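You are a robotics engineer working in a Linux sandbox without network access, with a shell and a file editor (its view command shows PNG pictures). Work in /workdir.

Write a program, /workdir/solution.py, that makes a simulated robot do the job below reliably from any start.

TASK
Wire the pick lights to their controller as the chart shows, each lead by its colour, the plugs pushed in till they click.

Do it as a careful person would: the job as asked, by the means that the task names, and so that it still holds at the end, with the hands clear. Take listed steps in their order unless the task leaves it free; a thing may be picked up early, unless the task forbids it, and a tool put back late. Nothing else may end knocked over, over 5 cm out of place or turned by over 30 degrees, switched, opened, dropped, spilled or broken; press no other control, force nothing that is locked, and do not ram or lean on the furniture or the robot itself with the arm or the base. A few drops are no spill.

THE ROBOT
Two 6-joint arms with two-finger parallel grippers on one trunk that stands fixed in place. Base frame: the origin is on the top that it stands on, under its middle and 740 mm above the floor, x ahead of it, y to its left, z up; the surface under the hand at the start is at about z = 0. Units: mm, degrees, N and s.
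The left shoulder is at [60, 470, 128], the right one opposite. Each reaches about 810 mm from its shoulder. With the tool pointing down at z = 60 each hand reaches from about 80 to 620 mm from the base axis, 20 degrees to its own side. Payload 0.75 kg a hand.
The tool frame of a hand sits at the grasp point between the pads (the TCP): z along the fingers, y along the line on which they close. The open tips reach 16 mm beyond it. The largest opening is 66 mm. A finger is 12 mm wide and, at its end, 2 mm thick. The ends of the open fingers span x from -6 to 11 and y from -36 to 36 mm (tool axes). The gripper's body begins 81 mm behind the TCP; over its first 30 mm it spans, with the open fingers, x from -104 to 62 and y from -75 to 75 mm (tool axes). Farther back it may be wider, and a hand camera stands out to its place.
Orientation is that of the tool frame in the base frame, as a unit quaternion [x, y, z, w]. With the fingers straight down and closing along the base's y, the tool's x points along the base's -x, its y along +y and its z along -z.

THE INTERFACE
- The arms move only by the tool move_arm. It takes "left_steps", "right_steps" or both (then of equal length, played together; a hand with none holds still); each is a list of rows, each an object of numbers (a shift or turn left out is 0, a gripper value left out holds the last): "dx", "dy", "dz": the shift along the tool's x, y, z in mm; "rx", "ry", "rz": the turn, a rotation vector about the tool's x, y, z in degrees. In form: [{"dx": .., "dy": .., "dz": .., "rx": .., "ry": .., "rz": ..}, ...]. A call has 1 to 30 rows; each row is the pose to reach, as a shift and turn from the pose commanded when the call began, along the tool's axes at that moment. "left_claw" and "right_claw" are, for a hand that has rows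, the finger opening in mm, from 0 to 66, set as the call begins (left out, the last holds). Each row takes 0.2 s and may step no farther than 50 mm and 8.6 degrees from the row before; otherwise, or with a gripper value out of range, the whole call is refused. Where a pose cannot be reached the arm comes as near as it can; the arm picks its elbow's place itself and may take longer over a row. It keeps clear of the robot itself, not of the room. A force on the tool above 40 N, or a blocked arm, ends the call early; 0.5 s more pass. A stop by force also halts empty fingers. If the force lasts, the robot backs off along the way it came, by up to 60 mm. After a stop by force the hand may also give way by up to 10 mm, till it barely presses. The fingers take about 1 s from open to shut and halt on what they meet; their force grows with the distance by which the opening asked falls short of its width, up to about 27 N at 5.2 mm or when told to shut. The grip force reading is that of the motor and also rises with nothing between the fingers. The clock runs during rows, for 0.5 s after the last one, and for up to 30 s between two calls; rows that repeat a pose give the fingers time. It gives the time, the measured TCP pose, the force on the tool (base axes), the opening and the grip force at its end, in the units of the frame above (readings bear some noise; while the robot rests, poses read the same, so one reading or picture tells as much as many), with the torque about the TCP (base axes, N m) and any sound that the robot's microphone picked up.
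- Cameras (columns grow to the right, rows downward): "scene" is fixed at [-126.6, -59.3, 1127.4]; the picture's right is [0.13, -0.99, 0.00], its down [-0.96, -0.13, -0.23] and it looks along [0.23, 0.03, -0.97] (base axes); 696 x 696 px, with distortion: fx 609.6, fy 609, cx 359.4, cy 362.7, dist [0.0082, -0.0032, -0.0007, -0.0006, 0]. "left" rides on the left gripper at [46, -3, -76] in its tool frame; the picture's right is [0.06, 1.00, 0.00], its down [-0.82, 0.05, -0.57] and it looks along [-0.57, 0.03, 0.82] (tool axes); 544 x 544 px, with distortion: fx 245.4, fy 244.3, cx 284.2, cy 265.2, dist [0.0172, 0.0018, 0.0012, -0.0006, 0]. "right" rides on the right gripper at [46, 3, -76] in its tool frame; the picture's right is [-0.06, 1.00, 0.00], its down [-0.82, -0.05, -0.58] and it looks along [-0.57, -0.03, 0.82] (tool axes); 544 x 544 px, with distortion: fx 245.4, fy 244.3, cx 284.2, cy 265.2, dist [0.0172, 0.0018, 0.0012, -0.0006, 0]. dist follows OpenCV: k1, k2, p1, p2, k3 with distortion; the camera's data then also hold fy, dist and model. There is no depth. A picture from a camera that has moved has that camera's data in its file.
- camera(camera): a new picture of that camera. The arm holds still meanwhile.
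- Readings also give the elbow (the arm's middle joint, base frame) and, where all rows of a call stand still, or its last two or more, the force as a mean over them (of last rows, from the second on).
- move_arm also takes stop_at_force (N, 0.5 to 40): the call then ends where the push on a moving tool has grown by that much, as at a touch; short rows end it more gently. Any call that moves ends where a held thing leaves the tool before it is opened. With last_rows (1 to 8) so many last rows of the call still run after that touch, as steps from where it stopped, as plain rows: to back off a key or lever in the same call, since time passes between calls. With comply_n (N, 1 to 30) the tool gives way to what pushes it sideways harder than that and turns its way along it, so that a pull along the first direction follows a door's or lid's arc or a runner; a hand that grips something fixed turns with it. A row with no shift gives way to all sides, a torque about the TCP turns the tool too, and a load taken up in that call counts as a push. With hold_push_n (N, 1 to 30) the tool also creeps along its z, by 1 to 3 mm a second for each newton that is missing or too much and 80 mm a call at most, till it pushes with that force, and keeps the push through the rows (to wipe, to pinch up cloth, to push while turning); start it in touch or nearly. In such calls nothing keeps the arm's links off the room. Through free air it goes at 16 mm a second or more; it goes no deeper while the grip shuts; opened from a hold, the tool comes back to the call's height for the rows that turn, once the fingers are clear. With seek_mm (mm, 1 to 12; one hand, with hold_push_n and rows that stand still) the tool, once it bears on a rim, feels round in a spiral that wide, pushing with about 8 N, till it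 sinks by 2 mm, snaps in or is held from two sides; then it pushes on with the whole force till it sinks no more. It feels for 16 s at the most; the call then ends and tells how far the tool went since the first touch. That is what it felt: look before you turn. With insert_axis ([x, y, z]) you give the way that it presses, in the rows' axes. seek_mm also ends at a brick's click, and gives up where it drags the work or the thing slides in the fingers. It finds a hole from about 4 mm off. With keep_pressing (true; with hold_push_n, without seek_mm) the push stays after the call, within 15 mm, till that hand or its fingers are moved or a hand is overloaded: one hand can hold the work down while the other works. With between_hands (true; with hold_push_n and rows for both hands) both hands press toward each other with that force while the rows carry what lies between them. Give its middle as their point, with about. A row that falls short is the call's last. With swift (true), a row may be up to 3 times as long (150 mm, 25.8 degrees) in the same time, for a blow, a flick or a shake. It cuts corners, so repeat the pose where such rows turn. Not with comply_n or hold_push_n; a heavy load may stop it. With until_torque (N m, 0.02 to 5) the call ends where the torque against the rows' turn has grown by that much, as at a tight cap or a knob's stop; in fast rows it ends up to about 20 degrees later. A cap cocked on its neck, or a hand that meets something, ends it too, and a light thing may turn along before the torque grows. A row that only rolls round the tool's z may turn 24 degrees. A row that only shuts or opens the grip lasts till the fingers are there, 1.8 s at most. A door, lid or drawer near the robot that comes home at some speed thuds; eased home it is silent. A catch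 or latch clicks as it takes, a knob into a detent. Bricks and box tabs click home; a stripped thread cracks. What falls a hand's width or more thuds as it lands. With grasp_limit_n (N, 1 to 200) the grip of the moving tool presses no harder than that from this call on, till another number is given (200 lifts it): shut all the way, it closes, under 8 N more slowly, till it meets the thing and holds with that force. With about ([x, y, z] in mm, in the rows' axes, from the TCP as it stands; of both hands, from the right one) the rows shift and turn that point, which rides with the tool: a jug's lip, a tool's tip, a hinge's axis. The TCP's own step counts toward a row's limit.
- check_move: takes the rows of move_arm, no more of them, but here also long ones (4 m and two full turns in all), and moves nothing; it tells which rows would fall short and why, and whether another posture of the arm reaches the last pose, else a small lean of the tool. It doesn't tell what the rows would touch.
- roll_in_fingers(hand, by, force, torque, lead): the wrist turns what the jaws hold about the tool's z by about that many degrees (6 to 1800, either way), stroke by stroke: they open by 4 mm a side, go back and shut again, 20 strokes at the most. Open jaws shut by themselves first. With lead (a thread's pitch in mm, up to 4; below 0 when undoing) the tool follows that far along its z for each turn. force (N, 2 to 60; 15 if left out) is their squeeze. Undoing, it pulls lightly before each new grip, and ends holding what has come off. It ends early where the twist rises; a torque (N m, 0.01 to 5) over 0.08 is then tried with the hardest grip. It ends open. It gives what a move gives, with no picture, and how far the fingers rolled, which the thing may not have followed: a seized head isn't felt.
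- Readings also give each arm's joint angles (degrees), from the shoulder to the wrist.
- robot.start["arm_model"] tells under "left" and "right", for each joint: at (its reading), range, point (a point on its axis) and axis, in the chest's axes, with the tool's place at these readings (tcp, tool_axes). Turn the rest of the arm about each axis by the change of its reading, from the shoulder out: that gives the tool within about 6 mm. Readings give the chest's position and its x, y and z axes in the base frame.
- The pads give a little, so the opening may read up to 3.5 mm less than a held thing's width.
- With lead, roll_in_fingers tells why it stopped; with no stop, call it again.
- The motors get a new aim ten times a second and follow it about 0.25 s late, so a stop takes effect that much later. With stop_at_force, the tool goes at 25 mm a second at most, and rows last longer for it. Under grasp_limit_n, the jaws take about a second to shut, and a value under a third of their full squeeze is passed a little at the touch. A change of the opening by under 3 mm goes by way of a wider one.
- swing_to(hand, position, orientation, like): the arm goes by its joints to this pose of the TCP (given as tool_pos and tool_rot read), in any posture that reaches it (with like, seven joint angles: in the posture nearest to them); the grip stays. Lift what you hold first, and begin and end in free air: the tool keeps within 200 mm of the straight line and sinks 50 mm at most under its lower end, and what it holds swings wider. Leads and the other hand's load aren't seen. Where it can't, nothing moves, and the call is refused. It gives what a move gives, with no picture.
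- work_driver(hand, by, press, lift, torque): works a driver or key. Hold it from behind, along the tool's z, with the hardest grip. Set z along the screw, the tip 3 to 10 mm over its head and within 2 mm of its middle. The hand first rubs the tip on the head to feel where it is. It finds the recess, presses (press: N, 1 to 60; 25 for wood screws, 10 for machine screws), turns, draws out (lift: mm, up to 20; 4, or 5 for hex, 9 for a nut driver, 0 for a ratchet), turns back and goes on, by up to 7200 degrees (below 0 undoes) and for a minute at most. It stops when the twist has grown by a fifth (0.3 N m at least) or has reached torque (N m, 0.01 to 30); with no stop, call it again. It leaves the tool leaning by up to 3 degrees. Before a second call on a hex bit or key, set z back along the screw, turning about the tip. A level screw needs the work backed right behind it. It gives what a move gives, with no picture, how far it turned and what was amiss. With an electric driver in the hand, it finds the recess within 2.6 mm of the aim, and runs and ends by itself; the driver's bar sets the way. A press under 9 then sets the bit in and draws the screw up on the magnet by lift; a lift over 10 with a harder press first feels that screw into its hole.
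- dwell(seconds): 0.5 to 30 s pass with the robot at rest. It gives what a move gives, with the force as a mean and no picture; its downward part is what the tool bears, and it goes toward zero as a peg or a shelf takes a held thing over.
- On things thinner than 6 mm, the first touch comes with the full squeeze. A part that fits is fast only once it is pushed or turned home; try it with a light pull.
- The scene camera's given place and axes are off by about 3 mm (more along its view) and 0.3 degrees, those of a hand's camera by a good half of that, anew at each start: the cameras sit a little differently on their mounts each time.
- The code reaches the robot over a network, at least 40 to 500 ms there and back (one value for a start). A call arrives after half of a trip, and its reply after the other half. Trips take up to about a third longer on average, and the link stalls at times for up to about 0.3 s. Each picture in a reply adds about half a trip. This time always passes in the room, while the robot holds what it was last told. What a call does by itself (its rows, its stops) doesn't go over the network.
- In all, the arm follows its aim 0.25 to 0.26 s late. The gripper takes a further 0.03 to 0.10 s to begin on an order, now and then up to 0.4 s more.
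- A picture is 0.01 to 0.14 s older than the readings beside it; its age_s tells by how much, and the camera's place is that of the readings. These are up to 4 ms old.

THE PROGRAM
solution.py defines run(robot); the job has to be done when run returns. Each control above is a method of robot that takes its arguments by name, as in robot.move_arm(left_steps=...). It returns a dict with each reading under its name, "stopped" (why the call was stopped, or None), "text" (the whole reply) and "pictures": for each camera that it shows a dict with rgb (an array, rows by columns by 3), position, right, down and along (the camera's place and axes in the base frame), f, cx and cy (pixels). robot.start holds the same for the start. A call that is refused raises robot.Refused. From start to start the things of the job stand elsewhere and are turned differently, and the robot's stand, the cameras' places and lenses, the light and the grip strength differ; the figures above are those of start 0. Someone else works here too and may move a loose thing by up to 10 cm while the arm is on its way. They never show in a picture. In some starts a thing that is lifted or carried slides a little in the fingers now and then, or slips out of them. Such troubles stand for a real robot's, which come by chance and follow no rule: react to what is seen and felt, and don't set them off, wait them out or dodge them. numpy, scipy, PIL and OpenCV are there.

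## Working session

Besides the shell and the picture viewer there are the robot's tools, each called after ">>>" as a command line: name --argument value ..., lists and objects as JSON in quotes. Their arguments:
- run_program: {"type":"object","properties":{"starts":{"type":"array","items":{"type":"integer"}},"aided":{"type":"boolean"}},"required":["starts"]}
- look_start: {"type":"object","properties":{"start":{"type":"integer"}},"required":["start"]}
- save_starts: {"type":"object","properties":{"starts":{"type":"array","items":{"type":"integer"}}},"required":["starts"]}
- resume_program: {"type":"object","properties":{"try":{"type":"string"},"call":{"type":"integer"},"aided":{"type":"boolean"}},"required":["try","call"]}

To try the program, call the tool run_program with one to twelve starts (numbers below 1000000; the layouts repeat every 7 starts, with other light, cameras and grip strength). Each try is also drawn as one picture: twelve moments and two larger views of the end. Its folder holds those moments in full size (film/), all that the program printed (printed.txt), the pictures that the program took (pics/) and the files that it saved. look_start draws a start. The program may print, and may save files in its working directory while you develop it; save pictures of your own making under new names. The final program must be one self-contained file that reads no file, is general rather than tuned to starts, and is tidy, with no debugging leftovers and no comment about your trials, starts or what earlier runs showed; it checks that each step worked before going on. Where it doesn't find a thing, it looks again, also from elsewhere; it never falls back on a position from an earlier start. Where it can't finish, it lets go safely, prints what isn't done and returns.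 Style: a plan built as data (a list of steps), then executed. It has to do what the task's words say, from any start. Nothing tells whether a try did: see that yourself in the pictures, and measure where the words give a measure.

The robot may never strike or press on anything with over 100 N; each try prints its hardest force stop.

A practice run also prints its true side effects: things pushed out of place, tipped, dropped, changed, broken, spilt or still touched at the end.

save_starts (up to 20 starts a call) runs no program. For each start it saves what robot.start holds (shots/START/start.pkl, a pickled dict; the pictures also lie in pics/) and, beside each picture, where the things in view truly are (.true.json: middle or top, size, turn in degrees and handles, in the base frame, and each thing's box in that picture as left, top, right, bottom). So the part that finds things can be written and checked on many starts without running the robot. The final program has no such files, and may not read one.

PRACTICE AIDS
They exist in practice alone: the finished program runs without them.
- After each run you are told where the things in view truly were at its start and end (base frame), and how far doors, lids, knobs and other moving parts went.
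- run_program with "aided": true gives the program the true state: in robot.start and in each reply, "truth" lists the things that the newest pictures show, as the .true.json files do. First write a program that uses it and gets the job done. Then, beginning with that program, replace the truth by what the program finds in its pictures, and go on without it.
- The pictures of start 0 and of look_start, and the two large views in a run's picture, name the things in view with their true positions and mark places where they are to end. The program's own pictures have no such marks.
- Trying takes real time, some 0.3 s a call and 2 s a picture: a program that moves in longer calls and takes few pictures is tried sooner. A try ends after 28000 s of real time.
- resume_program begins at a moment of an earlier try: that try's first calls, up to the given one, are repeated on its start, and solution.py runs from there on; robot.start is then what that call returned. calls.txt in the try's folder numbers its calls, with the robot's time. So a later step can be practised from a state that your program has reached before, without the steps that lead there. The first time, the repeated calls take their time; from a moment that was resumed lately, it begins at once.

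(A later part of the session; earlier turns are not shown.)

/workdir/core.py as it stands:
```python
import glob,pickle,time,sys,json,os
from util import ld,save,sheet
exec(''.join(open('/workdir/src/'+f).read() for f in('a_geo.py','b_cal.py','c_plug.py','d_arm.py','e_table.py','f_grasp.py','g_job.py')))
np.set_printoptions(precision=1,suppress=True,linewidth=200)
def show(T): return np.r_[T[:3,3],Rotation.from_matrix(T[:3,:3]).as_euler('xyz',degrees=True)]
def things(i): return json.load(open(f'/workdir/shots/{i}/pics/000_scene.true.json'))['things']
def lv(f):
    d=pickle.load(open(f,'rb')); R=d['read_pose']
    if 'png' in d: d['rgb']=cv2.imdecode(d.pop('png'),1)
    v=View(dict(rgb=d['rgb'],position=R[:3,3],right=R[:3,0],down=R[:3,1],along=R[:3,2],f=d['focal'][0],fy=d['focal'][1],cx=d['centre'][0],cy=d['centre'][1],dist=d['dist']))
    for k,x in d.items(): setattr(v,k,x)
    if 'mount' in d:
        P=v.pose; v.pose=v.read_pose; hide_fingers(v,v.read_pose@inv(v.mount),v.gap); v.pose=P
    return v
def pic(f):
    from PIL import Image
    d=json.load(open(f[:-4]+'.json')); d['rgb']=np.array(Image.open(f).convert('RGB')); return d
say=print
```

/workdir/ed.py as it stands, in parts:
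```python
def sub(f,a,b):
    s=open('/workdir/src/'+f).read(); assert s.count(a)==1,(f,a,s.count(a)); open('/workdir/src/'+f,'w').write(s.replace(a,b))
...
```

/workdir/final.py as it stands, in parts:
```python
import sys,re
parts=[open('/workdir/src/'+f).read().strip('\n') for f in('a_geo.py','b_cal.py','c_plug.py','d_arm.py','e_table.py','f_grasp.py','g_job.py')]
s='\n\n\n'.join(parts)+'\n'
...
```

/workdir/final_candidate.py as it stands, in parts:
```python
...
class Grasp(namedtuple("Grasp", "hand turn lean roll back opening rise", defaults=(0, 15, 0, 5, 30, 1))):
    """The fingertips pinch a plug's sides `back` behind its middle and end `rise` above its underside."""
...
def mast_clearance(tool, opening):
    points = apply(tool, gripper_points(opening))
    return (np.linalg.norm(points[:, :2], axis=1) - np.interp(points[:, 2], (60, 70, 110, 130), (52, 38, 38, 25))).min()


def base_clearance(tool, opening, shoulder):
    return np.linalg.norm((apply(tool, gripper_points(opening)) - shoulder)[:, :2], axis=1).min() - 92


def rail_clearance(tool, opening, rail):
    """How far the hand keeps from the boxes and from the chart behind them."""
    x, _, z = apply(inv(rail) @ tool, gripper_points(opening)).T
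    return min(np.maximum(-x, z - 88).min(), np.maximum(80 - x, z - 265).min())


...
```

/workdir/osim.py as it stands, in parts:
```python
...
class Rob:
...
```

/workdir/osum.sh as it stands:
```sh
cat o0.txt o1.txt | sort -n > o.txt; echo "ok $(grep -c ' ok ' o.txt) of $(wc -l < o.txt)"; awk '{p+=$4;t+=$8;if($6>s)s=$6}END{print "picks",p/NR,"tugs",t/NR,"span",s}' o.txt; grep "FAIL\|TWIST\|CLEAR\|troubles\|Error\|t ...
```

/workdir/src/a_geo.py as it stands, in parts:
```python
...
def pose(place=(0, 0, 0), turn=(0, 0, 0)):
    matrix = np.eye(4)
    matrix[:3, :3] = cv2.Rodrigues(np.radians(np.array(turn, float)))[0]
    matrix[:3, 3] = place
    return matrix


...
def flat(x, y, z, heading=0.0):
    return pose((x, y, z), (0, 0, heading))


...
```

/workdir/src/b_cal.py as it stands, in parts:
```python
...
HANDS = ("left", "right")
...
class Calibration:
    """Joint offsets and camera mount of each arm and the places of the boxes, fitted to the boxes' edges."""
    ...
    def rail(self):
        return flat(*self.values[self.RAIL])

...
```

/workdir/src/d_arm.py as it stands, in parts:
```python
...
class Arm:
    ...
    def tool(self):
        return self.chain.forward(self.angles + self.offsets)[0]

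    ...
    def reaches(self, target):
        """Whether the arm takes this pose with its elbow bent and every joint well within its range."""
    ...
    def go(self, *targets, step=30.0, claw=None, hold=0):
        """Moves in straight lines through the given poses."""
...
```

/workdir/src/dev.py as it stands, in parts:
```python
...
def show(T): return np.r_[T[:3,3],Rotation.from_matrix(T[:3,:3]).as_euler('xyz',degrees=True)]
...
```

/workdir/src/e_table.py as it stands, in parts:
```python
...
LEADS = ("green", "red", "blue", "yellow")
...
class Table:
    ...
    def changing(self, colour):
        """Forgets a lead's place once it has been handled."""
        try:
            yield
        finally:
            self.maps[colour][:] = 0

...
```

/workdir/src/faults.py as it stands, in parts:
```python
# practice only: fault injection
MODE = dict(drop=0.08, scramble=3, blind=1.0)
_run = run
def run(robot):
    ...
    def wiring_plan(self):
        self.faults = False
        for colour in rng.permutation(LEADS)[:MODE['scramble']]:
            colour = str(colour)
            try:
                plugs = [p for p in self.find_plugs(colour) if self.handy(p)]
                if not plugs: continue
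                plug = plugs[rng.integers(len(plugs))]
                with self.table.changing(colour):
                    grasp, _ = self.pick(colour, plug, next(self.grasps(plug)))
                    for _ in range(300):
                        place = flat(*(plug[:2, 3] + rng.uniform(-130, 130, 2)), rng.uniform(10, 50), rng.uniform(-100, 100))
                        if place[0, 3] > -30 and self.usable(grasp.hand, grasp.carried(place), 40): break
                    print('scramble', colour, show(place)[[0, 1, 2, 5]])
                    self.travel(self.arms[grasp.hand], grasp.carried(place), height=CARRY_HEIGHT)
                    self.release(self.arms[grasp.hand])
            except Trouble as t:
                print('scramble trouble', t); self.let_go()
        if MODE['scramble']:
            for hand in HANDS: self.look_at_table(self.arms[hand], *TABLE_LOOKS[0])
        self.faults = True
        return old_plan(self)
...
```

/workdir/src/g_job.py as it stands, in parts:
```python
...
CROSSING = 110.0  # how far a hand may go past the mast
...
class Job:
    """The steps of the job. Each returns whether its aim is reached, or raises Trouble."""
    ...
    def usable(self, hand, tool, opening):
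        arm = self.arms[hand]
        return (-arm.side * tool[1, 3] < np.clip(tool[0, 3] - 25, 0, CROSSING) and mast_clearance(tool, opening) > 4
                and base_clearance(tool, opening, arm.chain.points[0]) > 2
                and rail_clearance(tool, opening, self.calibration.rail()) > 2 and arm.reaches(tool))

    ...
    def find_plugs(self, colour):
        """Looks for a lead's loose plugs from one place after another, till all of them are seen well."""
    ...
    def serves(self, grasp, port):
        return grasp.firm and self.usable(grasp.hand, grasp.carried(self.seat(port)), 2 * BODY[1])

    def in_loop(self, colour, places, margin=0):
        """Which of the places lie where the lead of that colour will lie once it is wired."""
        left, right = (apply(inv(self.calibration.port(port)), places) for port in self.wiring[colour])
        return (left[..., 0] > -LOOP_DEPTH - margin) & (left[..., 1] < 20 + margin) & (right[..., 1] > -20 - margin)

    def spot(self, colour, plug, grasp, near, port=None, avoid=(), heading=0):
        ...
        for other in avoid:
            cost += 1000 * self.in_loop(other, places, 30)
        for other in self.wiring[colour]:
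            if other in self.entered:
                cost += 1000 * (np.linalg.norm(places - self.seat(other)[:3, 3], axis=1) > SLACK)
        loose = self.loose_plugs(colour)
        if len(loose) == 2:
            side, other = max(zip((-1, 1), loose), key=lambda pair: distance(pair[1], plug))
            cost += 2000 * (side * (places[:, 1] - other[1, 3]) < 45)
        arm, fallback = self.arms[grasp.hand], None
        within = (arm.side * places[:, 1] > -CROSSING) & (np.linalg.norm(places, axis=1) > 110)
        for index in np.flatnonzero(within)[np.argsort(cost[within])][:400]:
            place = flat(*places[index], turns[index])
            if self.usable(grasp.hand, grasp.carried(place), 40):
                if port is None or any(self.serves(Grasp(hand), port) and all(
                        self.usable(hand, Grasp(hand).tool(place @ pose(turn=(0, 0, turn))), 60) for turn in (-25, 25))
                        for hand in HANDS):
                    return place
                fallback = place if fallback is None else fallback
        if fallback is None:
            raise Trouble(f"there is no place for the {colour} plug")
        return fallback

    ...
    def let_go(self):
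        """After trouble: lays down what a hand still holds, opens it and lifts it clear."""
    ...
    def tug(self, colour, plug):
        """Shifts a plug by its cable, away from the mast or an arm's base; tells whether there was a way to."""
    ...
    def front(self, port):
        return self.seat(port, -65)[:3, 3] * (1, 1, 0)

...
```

```bash
cd /workdir; cat > t28.py <<'E'
from osim import *
job=Job(Rob()); job.wiring={c:(2*i+1,2*i+2) for i,c in enumerate(LEADS)}
job.calibration=Calibration({h:a.chain for h,a in job.arms.items()},np.array([[278,274],[278,114],[278,-56],[278,-226],[278,-386.]]))
print([ (job.serves(Grasp('right',0,l),8)) for l in (6,15,25)], job.front(8))
def why(hand,tool,op):
    arm=job.arms[hand]
    if not -arm.side*tool[1,3]<np.clip(tool[0,3]-25,0,CROSSING): return 'x'
    if mast_clearance(tool,op)<=4: return 'm'
    if base_clearance(tool,op,arm.chain.points[0])<=2: return 'b'
    if rail_clearance(tool,op,job.calibration.rail())<=2: return 'r'
    if not arm.reaches(tool): return 'e'
    return '.'
for lean,h,op in((15,0,30),(15,25,60),(15,-25,60),(6,0,30)):
    print(lean,h,op)
    for x in range(210,90,-10):
        print(x,''.join(why('right',Grasp('right',0,lean).tool(flat(x,y,6.5,h)),op) for y in range(-200,-401,-10)))
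E
python3 t28.py
```

```text
[np.False_, np.True_, np.True_] [ 144.2 -334.     0. ]
15 0 30
210 ................bbbbb
200 ..............bbbbbbb
190 .............bbbbbbbb
180 ............bbbbbbbbb
170 ............bbbbbbbbb
160 ...........bbbbbbbbbb
150 ...........bbbbbbbbbb
140 ...........bbbbbbbbbb
130 ...........bbbbbbbbbb
120 ...........bbbbbbbbbb
110 ...........bbbbbbbbbb
100 ...........bbbbbbbbbb
15 25 60
210 rrrrrrrrrrrrrrbbbbbbb
200 ..............bbbbbbb
190 .............bbbbbbbb
180 ............bbbbbbbbb
170 ............bbbbbbbbb
160 ............bbbbbbbbb
150 ...........bbbbbbbbbb
140 ..........bbbbbbbbbbb
130 ..........bbbbbbbbbbb
120 .........bbbbbbbbbbbb
110 .........bbbbbbbbbbbb
100 .........bbbbbbbbbbbb
15 -25 60
210 rrrrrrrrrrrrrrrrbbbbb
200 ...............bbbbbb
190 ...............bbbbbb
180 ..............bbbbbbb
170 ..............bbbbbbb
160 ..............bbbbbbb
150 .............bbbbbbbb
140 .............bbbbbbbb
130 ............bbbbbbbbb
120 ............bbbbbbbbb
110 ...........bbbbbbbbbb
100 ...........bbbbbbbbbb
6 0 30
210 ..................bbb
200 ..................bbb
190 ................bbbbb
180 ..............bbbbbbb
170 .............bbbbbbbb
160 ............bbbbbbbbb
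150 ............bbbbbbbbb
140 ...........bbbbbbbbbb
130 ...........bbbbbbbbbb
120 ...........bbbbbbbbbb
110 ...........bbbbbbbbbb
100 ...........bbbbbbbbbb
```

```bash
cd /workdir; cat ed.py; python3 - <<'E'
from ed import *
sub('g_job.py','''                if port is None or any(self.serves(Grasp(hand), port) and all(
                        self.usable(hand, Grasp(hand).tool(place @ pose(turn=(0, 0, turn))), 60) for turn in (-25, 25))
                        for hand in HANDS):
                    return place
''','''                if port is None or any(self.suits(Grasp(hand), place, port) for hand in HANDS):
                    return place
''')
sub('g_job.py','''    def in_loop(self''','''    def suits(self, grasp, place, port):
        """Whether a grasp can bring a plug from this place to the port, even if it springs aside as it is let go."""
        return self.serves(grasp, port) and all(
            self.usable(grasp.hand, grasp.tool(place @ pose((0, aside, 0), (0, 0, turn))), 60)
            for aside, turn in ((0, -25), (0, 25), (-10, 0), (10, 0)))

    def in_loop(self''')
sub('g_job.py','''other[1, 3]) < 45)''','''other[1, 3]) < 80)''')
E
(python3 osim.py "range(0,100,2)" > o0.txt 2>&1 &) ; timeout 570 python3 osim.py "[55,41,71,87]+list(range(1,20,2))" > o1.txt 2>&1; cat o1.txt | cut -c1-200
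```

```text
def sub(f,a,b):
    s=open('/workdir/src/'+f).read(); assert s.count(a)==1,(f,a,s.count(a)); open('/workdir/src/'+f,'w').write(s.replace(a,b))
def cut(f,a,z,b):
    s=open('/workdir/src/'+f).read(); assert s.count(a)==1,(f,a,s.count(a)); i=s.index(a); j=s.index(z,i); open('/workdir/src/'+f,'w').write(s[:i]+b+s[j:])
55 ok picks 12 span 210 tugs 0
41 ok picks 11 span 239 tugs 1
71 ok picks 12 span 274 tugs 1
87 ok picks 13 span 236 tugs 0 troubles 2 {'rouble("the blue plug is out of this hand\'s reach")'}
1 ok picks 10 span 270 tugs 1
3 ok picks 13 span 264 tugs 0
5 ok picks 15 span 159 tugs 1
7 ok picks 11 span 223 tugs 0
9 ok picks 11 span 246 tugs 0
11 ok picks 12 span 266 tugs 0
13 ok picks 13 span 299 tugs 0
15 ok picks 12 span 216 tugs 0
17 ok picks 14 span 222 tugs 0
19 ok picks 13 span 228 tugs 0
```

```bash
cd /workdir; (python3 osim.py "range(21,100,2)" >> o1.txt 2>&1 &); sh build.sh; cat build.sh lg.sh final.py
```

```text
cd /workdir/src; cat a_geo.py b_cal.py c_plug.py d_arm.py dev.py e_table.py f_grasp.py g_job.py "$@" > ../solution.py; python3 -m py_compile ../solution.py
sed 's/Grasp(hand=//; s/turn=//; s/lean=//; s/roll=//; s/back=//; s/opening=//; s/rise=//; s/  */ /g; s/\[ /[/g; s/ \]/]/g; s/\. / /g; s/\.\]/]/g' | cut -c1-${1:-170}
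import sys,re
parts=[open('/workdir/src/'+f).read().strip('\n') for f in('a_geo.py','b_cal.py','c_plug.py','d_arm.py','e_table.py','f_grasp.py','g_job.py')]
s='\n\n\n'.join(parts)+'\n'
s=''.join(l for l in s.splitlines(True) if not l.rstrip().endswith('#DBG'))
open(sys.argv[1],'w').write(s)
```

>>> run_program --starts '[300,302,306,301,303,304,305]'

```text
start 300: the program ran to its end; ended at 554 s after 374 calls; force stops 0; side effects: none; picture: runs/030_start300/film.png
truly, at the start (base frame, mm): red lead middle [31.0, -179.0, 3.0]; red plug middle [94.0, -98.0, 7.0], turned -64.0 degrees; red plug middle [133.0, -179.0, 7.0], turned -64.0 degrees; green lead middle [95.0, 37.0, 3.0]; green plug middle [193.0, 65.0, 7.0], turned -100.0 degrees; green plug middle [177.0, -23.0, 7.0], turned -100.0 degrees; blue lead middle [-41.0, 154.0, 3.0]; blue plug middle [5.0, 245.0, 7.0], turned -53.0 degrees; blue plug middle [59.0, 173.0, 7.0], turned -53.0 degrees; yellow lead middle [35.0, -293.0, 3.0]; yellow plug middle [131.0, -257.0, 7.0], turned -96.0 degrees; yellow plug middle [122.0, -347.0, 7.0], turned -96.0 degrees; wiring chart middle [449.0, -29.0, 131.0], turned -102.0 degrees
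truly, at the end (base frame, mm): red lead middle [135.0, 55.0, 18.0]; red plug middle [222.0, 114.0, 34.0], turned -90.0 degrees; red plug middle [222.0, -4.0, 34.0], turned -90.0 degrees; green lead middle [134.0, 219.0, 17.0]; green plug middle [222.0, 274.0, 33.0], turned -90.0 degrees; green plug middle [222.0, 166.0, 34.0], turned -90.0 degrees; blue lead middle [135.0, -116.0, 18.0]; blue plug middle [222.0, -56.0, 34.0], turned -90.0 degrees; blue plug middle [222.0, -174.0, 33.0], turned -90.0 degrees; yellow lead middle [133.0, -281.0, 17.0]; yellow plug middle [221.0, -226.0, 33.0], turned -91.0 degrees; yellow plug middle [222.0, -334.0, 34.0], turned -90.0 degrees; clip box middle [180.0, 600.0, 9.0], turned -95.0 degrees; soap box middle [50.0, 600.0, 9.0], turned -86.0 degrees
All four leads are wired as the chart shows, and every plug has latched.
picks 12 touches 14 shoves 0 troubles 0 pulls 0 views 108

start 302: the program ran to its end; ended at 789 s after 439 calls; force stops 0; side effects: none; picture: runs/030_start302/film.png
truly, at the start (base frame, mm): red lead middle [113.0, -224.0, 3.0]; red plug middle [207.0, -185.0, 7.0], turned -94.0 degrees; red plug middle [201.0, -275.0, 7.0], turned -94.0 degrees; green lead middle [66.0, 87.0, 3.0]; green plug middle [168.0, 97.0, 7.0], turned -111.0 degrees; green plug middle [135.0, 13.0, 7.0], turned -111.0 degrees; blue lead middle [69.0, 258.0, 3.0]; blue plug middle [170.0, 275.0, 7.0], turned -107.0 degrees; blue plug middle [143.0, 189.0, 7.0], turned -107.0 degrees; yellow lead middle [16.0, -290.0, 4.0]; yellow plug middle [113.0, -257.0, 7.0], turned -97.0 degrees; yellow plug middle [102.0, -346.0, 7.0], turned -97.0 degrees; clip box middle [180.0, 600.0, 9.0], turned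 -95.0 degrees; wiring chart middle [405.0, 75.0, 131.0], turned -86.0 degrees
truly, at the end (base frame, mm): red lead middle [139.0, 48.0, 13.0]; red plug middle [222.0, 114.0, 33.0], turned -89.0 degrees; red plug middle [221.0, -3.0, 33.0], turned -93.0 degrees; green lead middle [134.0, 220.0, 17.0]; green plug middle [222.0, 274.0, 33.0], turned -90.0 degrees; green plug middle [222.0, 166.0, 33.0], turned -90.0 degrees; blue lead middle [135.0, -114.0, 18.0]; blue plug middle [222.0, -56.0, 34.0], turned -90.0 degrees; blue plug middle [222.0, -174.0, 34.0], turned -90.0 degrees; yellow lead middle [134.0, -279.0, 17.0]; yellow plug middle [222.0, -226.0, 33.0], turned -90.0 degrees; yellow plug middle [222.0, -334.0, 33.0], turned -90.0 degrees; clip box middle [180.0, 600.0, 9.0], turned -95.0 degrees; soap box middle [50.0, 600.0, 9.0], turned -86.0 degrees; teal mailer right inner wall middle [88.0, 706.0, 2.0], turned to 0.0 degrees (shut 90.0, open 0.0); wiring chart middle [405.0, 75.0, 131.0], turned -86.0 degrees
truly, parts that move: teal mailer right inner wall turns from 90 (shut) to 0 (open) degrees: 0 at the start, 0 to 0 on the way, 0 at the end; teal mailer right lid wing turns from 90 (shut) to 0 (open) degrees: 0 at the start, 0 to 0 on the way, 0 at the end
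All four leads are wired as the chart shows, and every plug has latched.
picks 15 touches 9 shoves 0 troubles 0 pulls 0 views 138

start 306: the program ran to its end; ended at 547 s after 363 calls; force stops 0; side effects: none; picture: runs/030_start306/film.png
truly, at the start (base frame, mm): red lead middle [79.0, -115.0, 3.0]; red plug middle [181.0, -124.0, 7.0], turned -121.0 degrees; red plug middle [135.0, -201.0, 7.0], turned -121.0 degrees; green lead middle [35.0, 101.0, 3.0]; green plug middle [141.0, 107.0, 7.0], turned -118.0 degrees; green plug middle [99.0, 27.0, 7.0], turned -118.0 degrees; blue lead middle [-28.0, 185.0, 3.0]; blue plug middle [60.0, 237.0, 7.0], turned -85.0 degrees; blue plug middle [67.0, 147.0, 7.0], turned -85.0 degrees; yellow lead middle [8.0, -302.0, 3.0]; yellow plug middle [97.0, -253.0, 7.0], turned -88.0 degrees; yellow plug middle [101.0, -343.0, 7.0], turned -88.0 degrees; wiring chart middle [438.0, -130.0, 131.0], turned -77.0 degrees; clip box middle [180.0, 600.0, 9.0], turned -95.0 degrees
truly, at the end (base frame, mm): red lead middle [135.0, 55.0, 18.0]; red plug middle [222.0, 114.0, 34.0], turned -90.0 degrees; red plug middle [222.0, -4.0, 34.0], turned -90.0 degrees; green lead middle [134.0, 213.0, 18.0]; green plug middle [222.0, 274.0, 33.0], turned -90.0 degrees; green plug middle [222.0, 166.0, 34.0], turned -90.0 degrees; blue lead middle [135.0, -114.0, 17.0]; blue plug middle [222.0, -56.0, 34.0], turned -90.0 degrees; blue plug middle [223.0, -174.0, 34.0], turned -90.0 degrees; yellow lead middle [133.0, -281.0, 18.0]; yellow plug middle [222.0, -226.0, 33.0], turned -90.0 degrees; yellow plug middle [222.0, -334.0, 33.0], turned -91.0 degrees; clip box middle [180.0, 600.0, 9.0], turned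 -95.0 degrees; wiring chart middle [438.0, -130.0, 131.0], turned -77.0 degrees
All four leads are wired as the chart shows, and every plug has latched.
picks 12 touches 10 shoves 0 troubles 0 pulls 0 views 108

start 301: the program ran to its end; ended at 534 s after 313 calls; force stops 0; side effects: none; picture: runs/030_start301/film.png
truly, at the start (base frame, mm): red lead middle [108.0, -5.0, 3.0]; red plug middle [208.0, -21.0, 7.0], turned -125.0 degrees; red plug middle [156.0, -95.0, 7.0], turned -125.0 degrees; green lead middle [88.0, 129.0, 3.0]; green plug middle [196.0, 131.0, 7.0], turned -125.0 degrees; green plug middle [145.0, 57.0, 7.0], turned -125.0 degrees; blue lead middle [-29.0, 234.0, 3.0]; blue plug middle [69.0, 261.0, 7.0], turned -101.0 degrees; blue plug middle [51.0, 173.0, 7.0], turned -101.0 degrees; yellow lead middle [-12.0, -167.0, 3.0]; yellow plug middle [89.0, -150.0, 7.0], turned -106.0 degrees; yellow plug middle [63.0, -236.0, 7.0], turned -106.0 degrees; wiring chart middle [434.0, -16.0, 131.0], turned -87.0 degrees
truly, at the end (base frame, mm): red lead middle [135.0, 55.0, 17.0]; red plug middle [222.0, 114.0, 34.0], turned -90.0 degrees; red plug middle [222.0, -4.0, 34.0], turned -90.0 degrees; green lead middle [136.0, 204.0, 18.0]; green plug middle [221.0, 274.0, 33.0], turned -91.0 degrees; green plug middle [222.0, 166.0, 33.0], turned -90.0 degrees; blue lead middle [135.0, -116.0, 17.0]; blue plug middle [222.0, -56.0, 33.0], turned -90.0 degrees; blue plug middle [222.0, -174.0, 34.0], turned -90.0 degrees; yellow lead middle [134.0, -280.0, 17.0]; yellow plug middle [222.0, -226.0, 33.0], turned -90.0 degrees; yellow plug middle [222.0, -334.0, 34.0], turned -90.0 degrees
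truly, parts that move: teal mailer right lid wing turns from 90 (shut) to 0 (open) degrees: 0 at the start, 0 to 0 on the way, 0 at the end
All four leads are wired as the chart shows, and every plug has latched.
picks 10 touches 9 shoves 0 troubles 0 pulls 0 views 95

start 303: the program ran to its end; ended at 556 s after 375 calls; force stops 0; side effects: none; picture: runs/030_start303/film.png
truly, at the start (base frame, mm): red lead middle [35.0, -101.0, 3.0]; red plug middle [113.0, -36.0, 7.0], turned -77.0 degrees; red plug middle [134.0, -124.0, 7.0], turned -77.0 degrees; green lead middle [96.0, 133.0, 3.0]; green plug middle [197.0, 148.0, 7.0], turned -108.0 degrees; green plug middle [170.0, 62.0, 7.0], turned -108.0 degrees; blue lead middle [84.0, 243.0, 3.0]; blue plug middle [176.0, 286.0, 7.0], turned -91.0 degrees; blue plug middle [175.0, 196.0, 7.0], turned -91.0 degrees; yellow lead middle [40.0, -272.0, 3.0]; yellow plug middle [133.0, -231.0, 7.0], turned -93.0 degrees; yellow plug middle [129.0, -321.0, 7.0], turned -93.0 degrees; clip box middle [180.0, 600.0, 9.0], turned -95.0 degrees; wiring chart middle [483.0, -22.0, 131.0], turned -96.0 degrees; teal mailer right lid wing middle [271.0, 795.0, 2.0], turned to 0.0 degrees (shut 90.0, open 0.0); soap box middle [50.0, 600.0, 9.0], turned -86.0 degrees
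truly, at the end (base frame, mm): red lead middle [135.0, 53.0, 18.0]; red plug middle [223.0, 114.0, 34.0], turned -90.0 degrees; red plug middle [222.0, -4.0, 34.0], turned -90.0 degrees; green lead middle [134.0, 220.0, 17.0]; green plug middle [222.0, 274.0, 33.0], turned -90.0 degrees; green plug middle [222.0, 166.0, 33.0], turned -90.0 degrees; blue lead middle [135.0, -113.0, 17.0]; blue plug middle [223.0, -56.0, 34.0], turned -90.0 degrees; blue plug middle [222.0, -174.0, 33.0], turned -90.0 degrees; yellow lead middle [134.0, -280.0, 17.0]; yellow plug middle [222.0, -226.0, 33.0], turned -90.0 degrees; yellow plug middle [222.0, -334.0, 33.0], turned -89.0 degrees; clip box middle [180.0, 600.0, 9.0], turned -95.0 degrees; soap box middle [50.0, 600.0, 9.0], turned -86.0 degrees; teal mailer right inner wall middle [88.0, 706.0, 2.0], turned to 0.0 degrees (shut 90.0, open 0.0); teal mailer right wall top middle [88.0, 740.0, 2.0], turned to 0.0 degrees (shut 90.0, open 0.0)
truly, parts that move: teal mailer right lid wing turns from 90 (shut) to 0 (open) degrees: 0 at the start, 0 to 0 on the way, 0 at the end; teal mailer right inner wall turns from 90 (shut) to 0 (open) degrees: 0 at the start, 0 to 0 on the way, 0 at the end; teal mailer right wall top turns from 90 (shut) to 0 (open) degrees: 0 at the start, 0 to 0 on the way, 0 at the end
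All four leads are wired as the chart shows, and every plug has latched.
picks 13 touches 11 shoves 0 troubles 0 pulls 0 views 110

start 304: the program ran to its end; ended at 699 s after 406 calls; force stops 0; side effects: none; picture: runs/030_start304/film.png
truly, at the start (base frame, mm): red lead middle [78.0, -148.0, 3.0]; red plug middle [146.0, -72.0, 7.0], turned -67.0 degrees; red plug middle [180.0, -155.0, 7.0], turned -67.0 degrees; green lead middle [107.0, 125.0, 6.0]; green plug middle [207.0, 106.0, 7.0], turned -129.0 degrees; green plug middle [150.0, 36.0, 7.0], turned -129.0 degrees; blue lead middle [-3.0, 117.0, 3.0]; blue plug middle [75.0, 184.0, 7.0], turned -76.0 degrees; blue plug middle [97.0, 96.0, 7.0], turned -76.0 degrees; yellow lead middle [14.0, -294.0, 3.0]; yellow plug middle [77.0, -220.0, 7.0], turned -68.0 degrees; yellow plug middle [116.0, -287.0, 7.0], turned -60.0 degrees; wiring chart middle [459.0, -146.0, 131.0], turned -99.0 degrees; clip box middle [180.0, 600.0, 9.0], turned -95.0 degrees; teal mailer right lid wing middle [271.0, 795.0, 2.0], turned to 0.0 degrees (shut 90.0, open 0.0)
truly, at the end (base frame, mm): red lead middle [134.0, 53.0, 20.0]; red plug middle [223.0, 114.0, 34.0], turned -90.0 degrees; red plug middle [223.0, -4.0, 34.0], turned -90.0 degrees; green lead middle [136.0, 216.0, 18.0]; green plug middle [222.0, 274.0, 34.0], turned -90.0 degrees; green plug middle [222.0, 166.0, 33.0], turned -90.0 degrees; blue lead middle [135.0, -115.0, 18.0]; blue plug middle [222.0, -56.0, 34.0], turned -90.0 degrees; blue plug middle [222.0, -174.0, 34.0], turned -90.0 degrees; yellow lead middle [134.0, -284.0, 17.0]; yellow plug middle [222.0, -226.0, 33.0], turned -90.0 degrees; yellow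 plug middle [222.0, -334.0, 33.0], turned -90.0 degrees; clip box middle [180.0, 600.0, 9.0], turned -95.0 degrees; wiring chart middle [459.0, -146.0, 131.0], turned -99.0 degrees
truly, parts that move: teal mailer right lid wing turns from 90 (shut) to 0 (open) degrees: 0 at the start, 0 to 0 on the way, 0 at the end
All four leads are wired as the chart shows, and every plug has latched.
picks 13 touches 10 shoves 0 troubles 0 pulls 0 views 129

start 305: the program ran to its end; ended at 537 s after 354 calls; force stops 0; side effects: none; picture: runs/030_start305/film.png
truly, at the start (base frame, mm): red lead middle [70.0, -100.0, 3.0]; red plug middle [141.0, -28.0, 7.0], turned -71.0 degrees; red plug middle [171.0, -113.0, 7.0], turned -71.0 degrees; green lead middle [20.0, 125.0, 3.0]; green plug middle [117.0, 156.0, 7.0], turned -99.0 degrees; green plug middle [103.0, 67.0, 7.0], turned -99.0 degrees; blue lead middle [-74.0, 190.0, 3.0]; blue plug middle [13.0, 243.0, 7.0], turned -85.0 degrees; blue plug middle [21.0, 153.0, 7.0], turned -85.0 degrees; yellow lead middle [-24.0, -237.0, 3.0]; yellow plug middle [78.0, -242.0, 7.0], turned -119.0 degrees; yellow plug middle [35.0, -321.0, 7.0], turned -119.0 degrees; clip box middle [180.0, 600.0, 9.0], turned -95.0 degrees; wiring chart middle [428.0, 67.0, 131.0], turned -91.0 degrees
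truly, at the end (base frame, mm): red lead middle [135.0, 54.0, 17.0]; red plug middle [222.0, 114.0, 33.0], turned -90.0 degrees; red plug middle [222.0, -4.0, 34.0], turned -90.0 degrees; green lead middle [134.0, 219.0, 17.0]; green plug middle [222.0, 274.0, 34.0], turned -90.0 degrees; green plug middle [222.0, 166.0, 33.0], turned -90.0 degrees; blue lead middle [135.0, -116.0, 18.0]; blue plug middle [222.0, -56.0, 34.0], turned -90.0 degrees; blue plug middle [222.0, -174.0, 34.0], turned -90.0 degrees; yellow lead middle [134.0, -279.0, 17.0]; yellow plug middle [222.0, -226.0, 33.0], turned -90.0 degrees; yellow plug middle [222.0, -334.0, 33.0], turned -90.0 degrees; clip box middle [180.0, 600.0, 9.0], turned -95.0 degrees; soap box middle [50.0, 600.0, 9.0], turned -86.0 degrees; teal mailer right inner wall middle [88.0, 706.0, 2.0], turned to 0.0 degrees (shut 90.0, open 0.0); wiring chart middle [428.0, 67.0, 131.0], turned -91.0 degrees
truly, parts that move: teal mailer right inner wall turns from 90 (shut) to 0 (open) degrees: 0 at the start, 0 to 0 on the way, 0 at the end
Trouble at the step 'plug in both ends of the blue lead': stopped in row 7 (left hand): the held thing left the tool; the commanded pose is now the measured one
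All four leads are wired as the chart shows, and every plug has latched.
picks 12 touches 8 shoves 0 troubles 1 pulls 0 views 110
```

```bash
cd /workdir; grep -n -B22 -A25 TROUBLE runs/030_start305/log.txt | grep -v "match\|view" | sh lg.sh 200; echo; grep -h "STEP plug\|  pick\|lay down\|tug\|in port" runs/030_start302/log.txt | grep -v "^[0-9]" | sh lg.sh 120; sh osum.sh
```

```text
399- pick blue [101 205.5 6.3 0 0 50] 'left', 0, 15, 0, 5, 30, 1)
400-347 r travel<park [250 -430 225] err [-0.5 -0.7 -0.7 0.6 0.1 0.2] F [1 0 -2] gap 65.9
401-351 l travel<pick [98 201 61] err [1.7 0.9 -2 0.8 -0.4 0.1] F [0 -2 2] gap 43.7
405- hover [102.1 205.5 6.6 -2.8 3 49] 0.77
406-353 l pick [95 198 33] err [1.1 0.2 -0.2 0.1 -0.1 -0.1] F [0 -2 4] gap 22.8
408- near [101.9 205.1 7.3 -1.4 3.8 49] 0.65 'left', 0, 15, 0, 1, 23, 1)
409-355 l pick [101 204 20] err [0.6 0.3 -1.2 -0.1 -0 0.1] F [-0 -1 2] gap 22.8
410-357 l pick [102 205 18] err [0 0 0 -0 0 -0] F [-1 -1 4] gap 14.7
411-358 l pick [98 200 47] err [-0.4 0.1 1.4 0.3 0.1 0] F [1 0 -5] gap 14.7
413- in hand [-0.1 -0.2 0.3 -0.3 4.9 -1.1] tips [0.7 0.3 -5.9] 0.68
416- lay down [140 -100 6.3 0 0 -60]
417-360 l go [105 140 69] err [0 0 0 -0 0 0] F [0 -7 -3] gap 0.2 !! stopped in row 7 (left hand): the held thing left the tool; the commanded pose is now the measured one
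418:TROUBLE Trouble('stopped in row 7 (left hand): the held thing left the tool; the commanded pose is now the measured one')
419-363 l release [106 141 69] err [0 0 0 0 -0 -0] F [-1 -6 -2] gap 26.1
420-364 l release [106 141 94] err [0.3 3.8 1.5 0.5 0 0.1] F [1 -1 -5] gap 26.1
421-366 l travel<look_at_table [135 175 205] err [0.1 2.8 1.8 -0.4 0 0.1] F [0 0 -3] gap 65.9
423-368 l look_at_table [135 175 205] err [1.1 -0.5 -3.7 0.7 0.2 0.4] F [-2 5 -2] gap 65.9
429- pick blue [102.5 199.5 6.3 0 0 50] 'left', 0, 15, 0, 5, 30, 1)
430-373 l travel<pick [99 195 61] err [-0.8 -0.4 0.7 -0.5 -0.2 -0.2] F [0 -0 3] gap 43.8
434- hover [102.6 199.1 7.8 10.4 -3.2 48.4] 0.68
435-375 l pick [96 188 33] err [-0.2 0.3 -0.4 -0 0 -0.1] F [-0 -0 2] gap 22.9
437- near [103.2 199.8 6.9 9.3 -0.1 48.6] 0.68 'left', 0, 15, 0, 1, 23, 1)
438-377 l pick [102 199 19] err [0.2 -0.7 -0.1 -0.1 -0.1 0.1] F [-0 -1 2] gap 22.9
439-379 l pick [102 198 19] err [0 0 0 0 -0 0] F [1 -0 2] gap 14.9
440-380 l pick [98 194 47] err [-0.4 0.3 0.5 0.1 0.1 0.1] F [0 1 -4] gap 14.9
442- in hand [-1.3 -0.3 2.5 -3 3.2 -0.9] tips [0.3 0.7 -7] 0.68

 pick blue [165.5 273 6.7 0 0 -20] 'left', 0, 15, 0, 5, 30, 1)
 lay down [170 330 6.7 0 0 20]
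 pick blue [138.5 187.5 6.7 0 0 -20] 'left', 0, 15, 0, 5, 30, 1)
 lay down [30 190 6.7 0 0 0]
STEP plug in both ends of the green lead
 pick green [165.5 96 6.7 0 0 -20] 'left', 0, 15, 0, 5, 30, 1)
 in port 1 [12.8 -0.5 0.5] 0.79 latched
 pick green [131 55.5 6.6 0 0 -70] 'left', 0, 15, 0, 5, 30, 1)
 in port 2 [12.5 0.4 0.8] 0.77 latched
STEP plug in both ends of the red lead
 pick red [206 -184.5 6.5 0 0 0] 'right', 0, 15, 0, 5, 30, 1)
 lay down [140 100 6.5 0 0 60]
 pick red [173 -198 6.5 0 0 -50] 'right', 0, 15, 0, 5, 30, 1)
 in port 4 [12.6 0.1 0.1] 0.82 latched
 pick red [132.5 82.5 6.6 0 0 30] 'left', 0, 15, 0, 5, 30, 1)
 in port 3 [12.1 0.2 0.7] 0.80 latched
STEP plug in both ends of the yellow lead
 pick yellow [108.5 12 6.5 0 0 60] 'left', 0, 15, 20, 5, 30, 1)
 lay down [140 -100 6.5 0 0 0]
 pick yellow [101 -285 6.5 0 0 -50] 'right', 0, 15, 0, 5, 30, 1)
 in port 8 [12.5 0.8 0.4] 0.86 latched
 pick yellow [143 -123 6.6 0 0 60] 'right', 0, 15, 0, 5, 30, 1)
 in port 7 [12.2 -0 0.6] 0.86 latched
STEP plug in both ends of the blue lead
 pick blue [33.5 190.5 6.6 0 0 -20] 'left', 0, 15, 0, 5, 30, 1)
 lay down [140 -100 6.6 0 0 -60]
 pick blue [71 210 6.6 0 0 90] 'left', 0, 15, 10, 5, 30, 1)
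 lay down [170 10 6.6 0 0 0]
 pick blue [135.5 -100.5 6.6 0 0 0] 'right', 0, 15, 0, 5, 30, 1)
 in port 6 [12.7 -0.5 0.2] 0.73 latched
 pick blue [168.5 13.5 6.6 0 0 30] 'right', 0, 15, 0, 5, 30, 1)
 lay down [140 -60 6.6 0 0 0]
 pick blue [143 -54 6.8 0 0 20] 'right', 0, 15, 0, 5, 30, 1)
 in port 5 [13.2 -0.2 -0.3] 0.84 latched
 in port 8 [12.1 0.5 0.7] 0.86 latched
 in port 7 [12 -0.2 0.4] 0.77 latched
 in port 6 [12.5 -0.3 -0.3] 0.84 latched
 in port 5 [13 -0.1 -0.1] 0.71 latched
 in port 4 [11.5 0.1 -1.4] 0.84 latched
 in port 3 [11.8 0.1 0.8] 0.86 latched
 in port 2 [12.1 -0.4 0.4] 0.79 latched
 in port 1 [12.7 -0.4 0.3] 0.79 latched
ok 85 of 85
picks 12.4 tugs 0.423529 span 299
87 ok picks 13 span 236 tugs 0 troubles 2 {'blue plug is out of this hand\'s reach")'}
```

View /workdir/runs/030_start302/film.png

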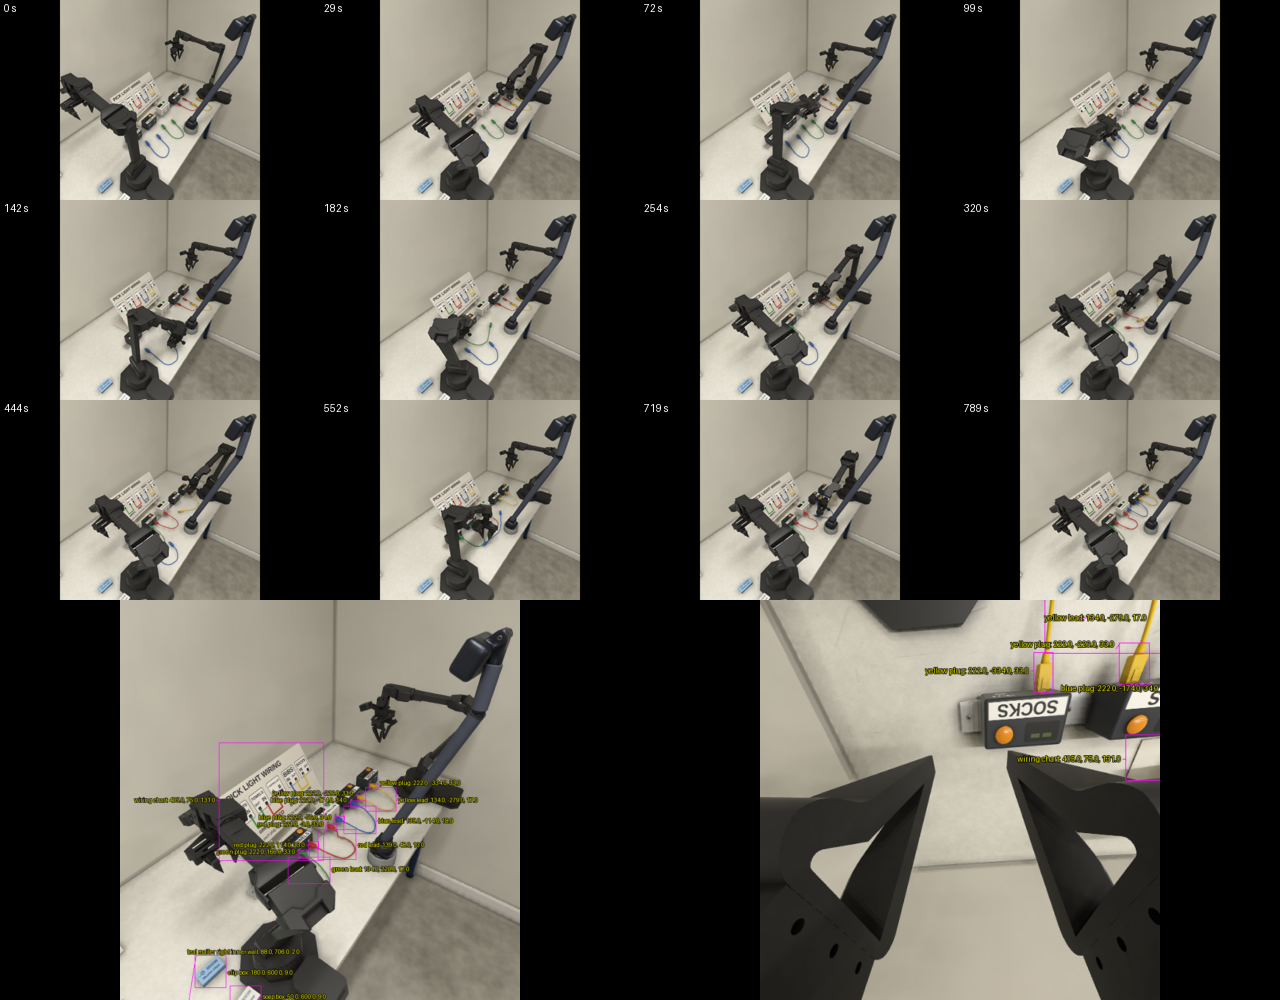

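```bash
cd /workdir; cp -r src src_bak_1620; python3 - <<'E'
from ed import *
sub('faults.py',"MODE = dict(drop=0.08, scramble=3, blind=1.0)","MODE = dict(drop=0.08, scramble=0, blind=0.0, tug=4)")
sub('faults.py','''        if MODE['scramble']:
''','''        for colour in rng.permutation(LEADS)[:MODE['tug']]:
            colour = str(colour)
            try:
                posts = np.array([[0, 0, 0], [60, 470, 0], [60, -470, 0]])
                plug = min(self.find_plugs(colour), key=lambda p: np.linalg.norm(p[:3, 3] - posts, axis=1).min())
                if plug[0, 3] > 135: continue
                with self.table.changing(colour):
                    done = self.tug(colour, plug)
                print('forced tug', colour, show(plug)[[0, 1, 5]], done, '->', [show(p)[[0, 1, 5]] for p in self.find_plugs(colour)])
            except Trouble as t:
                print('tug trouble', t); self.let_go()
        if MODE['scramble'] or MODE['tug']:
''')
E
sh build.sh faults.py
```

```text
(no output)
```

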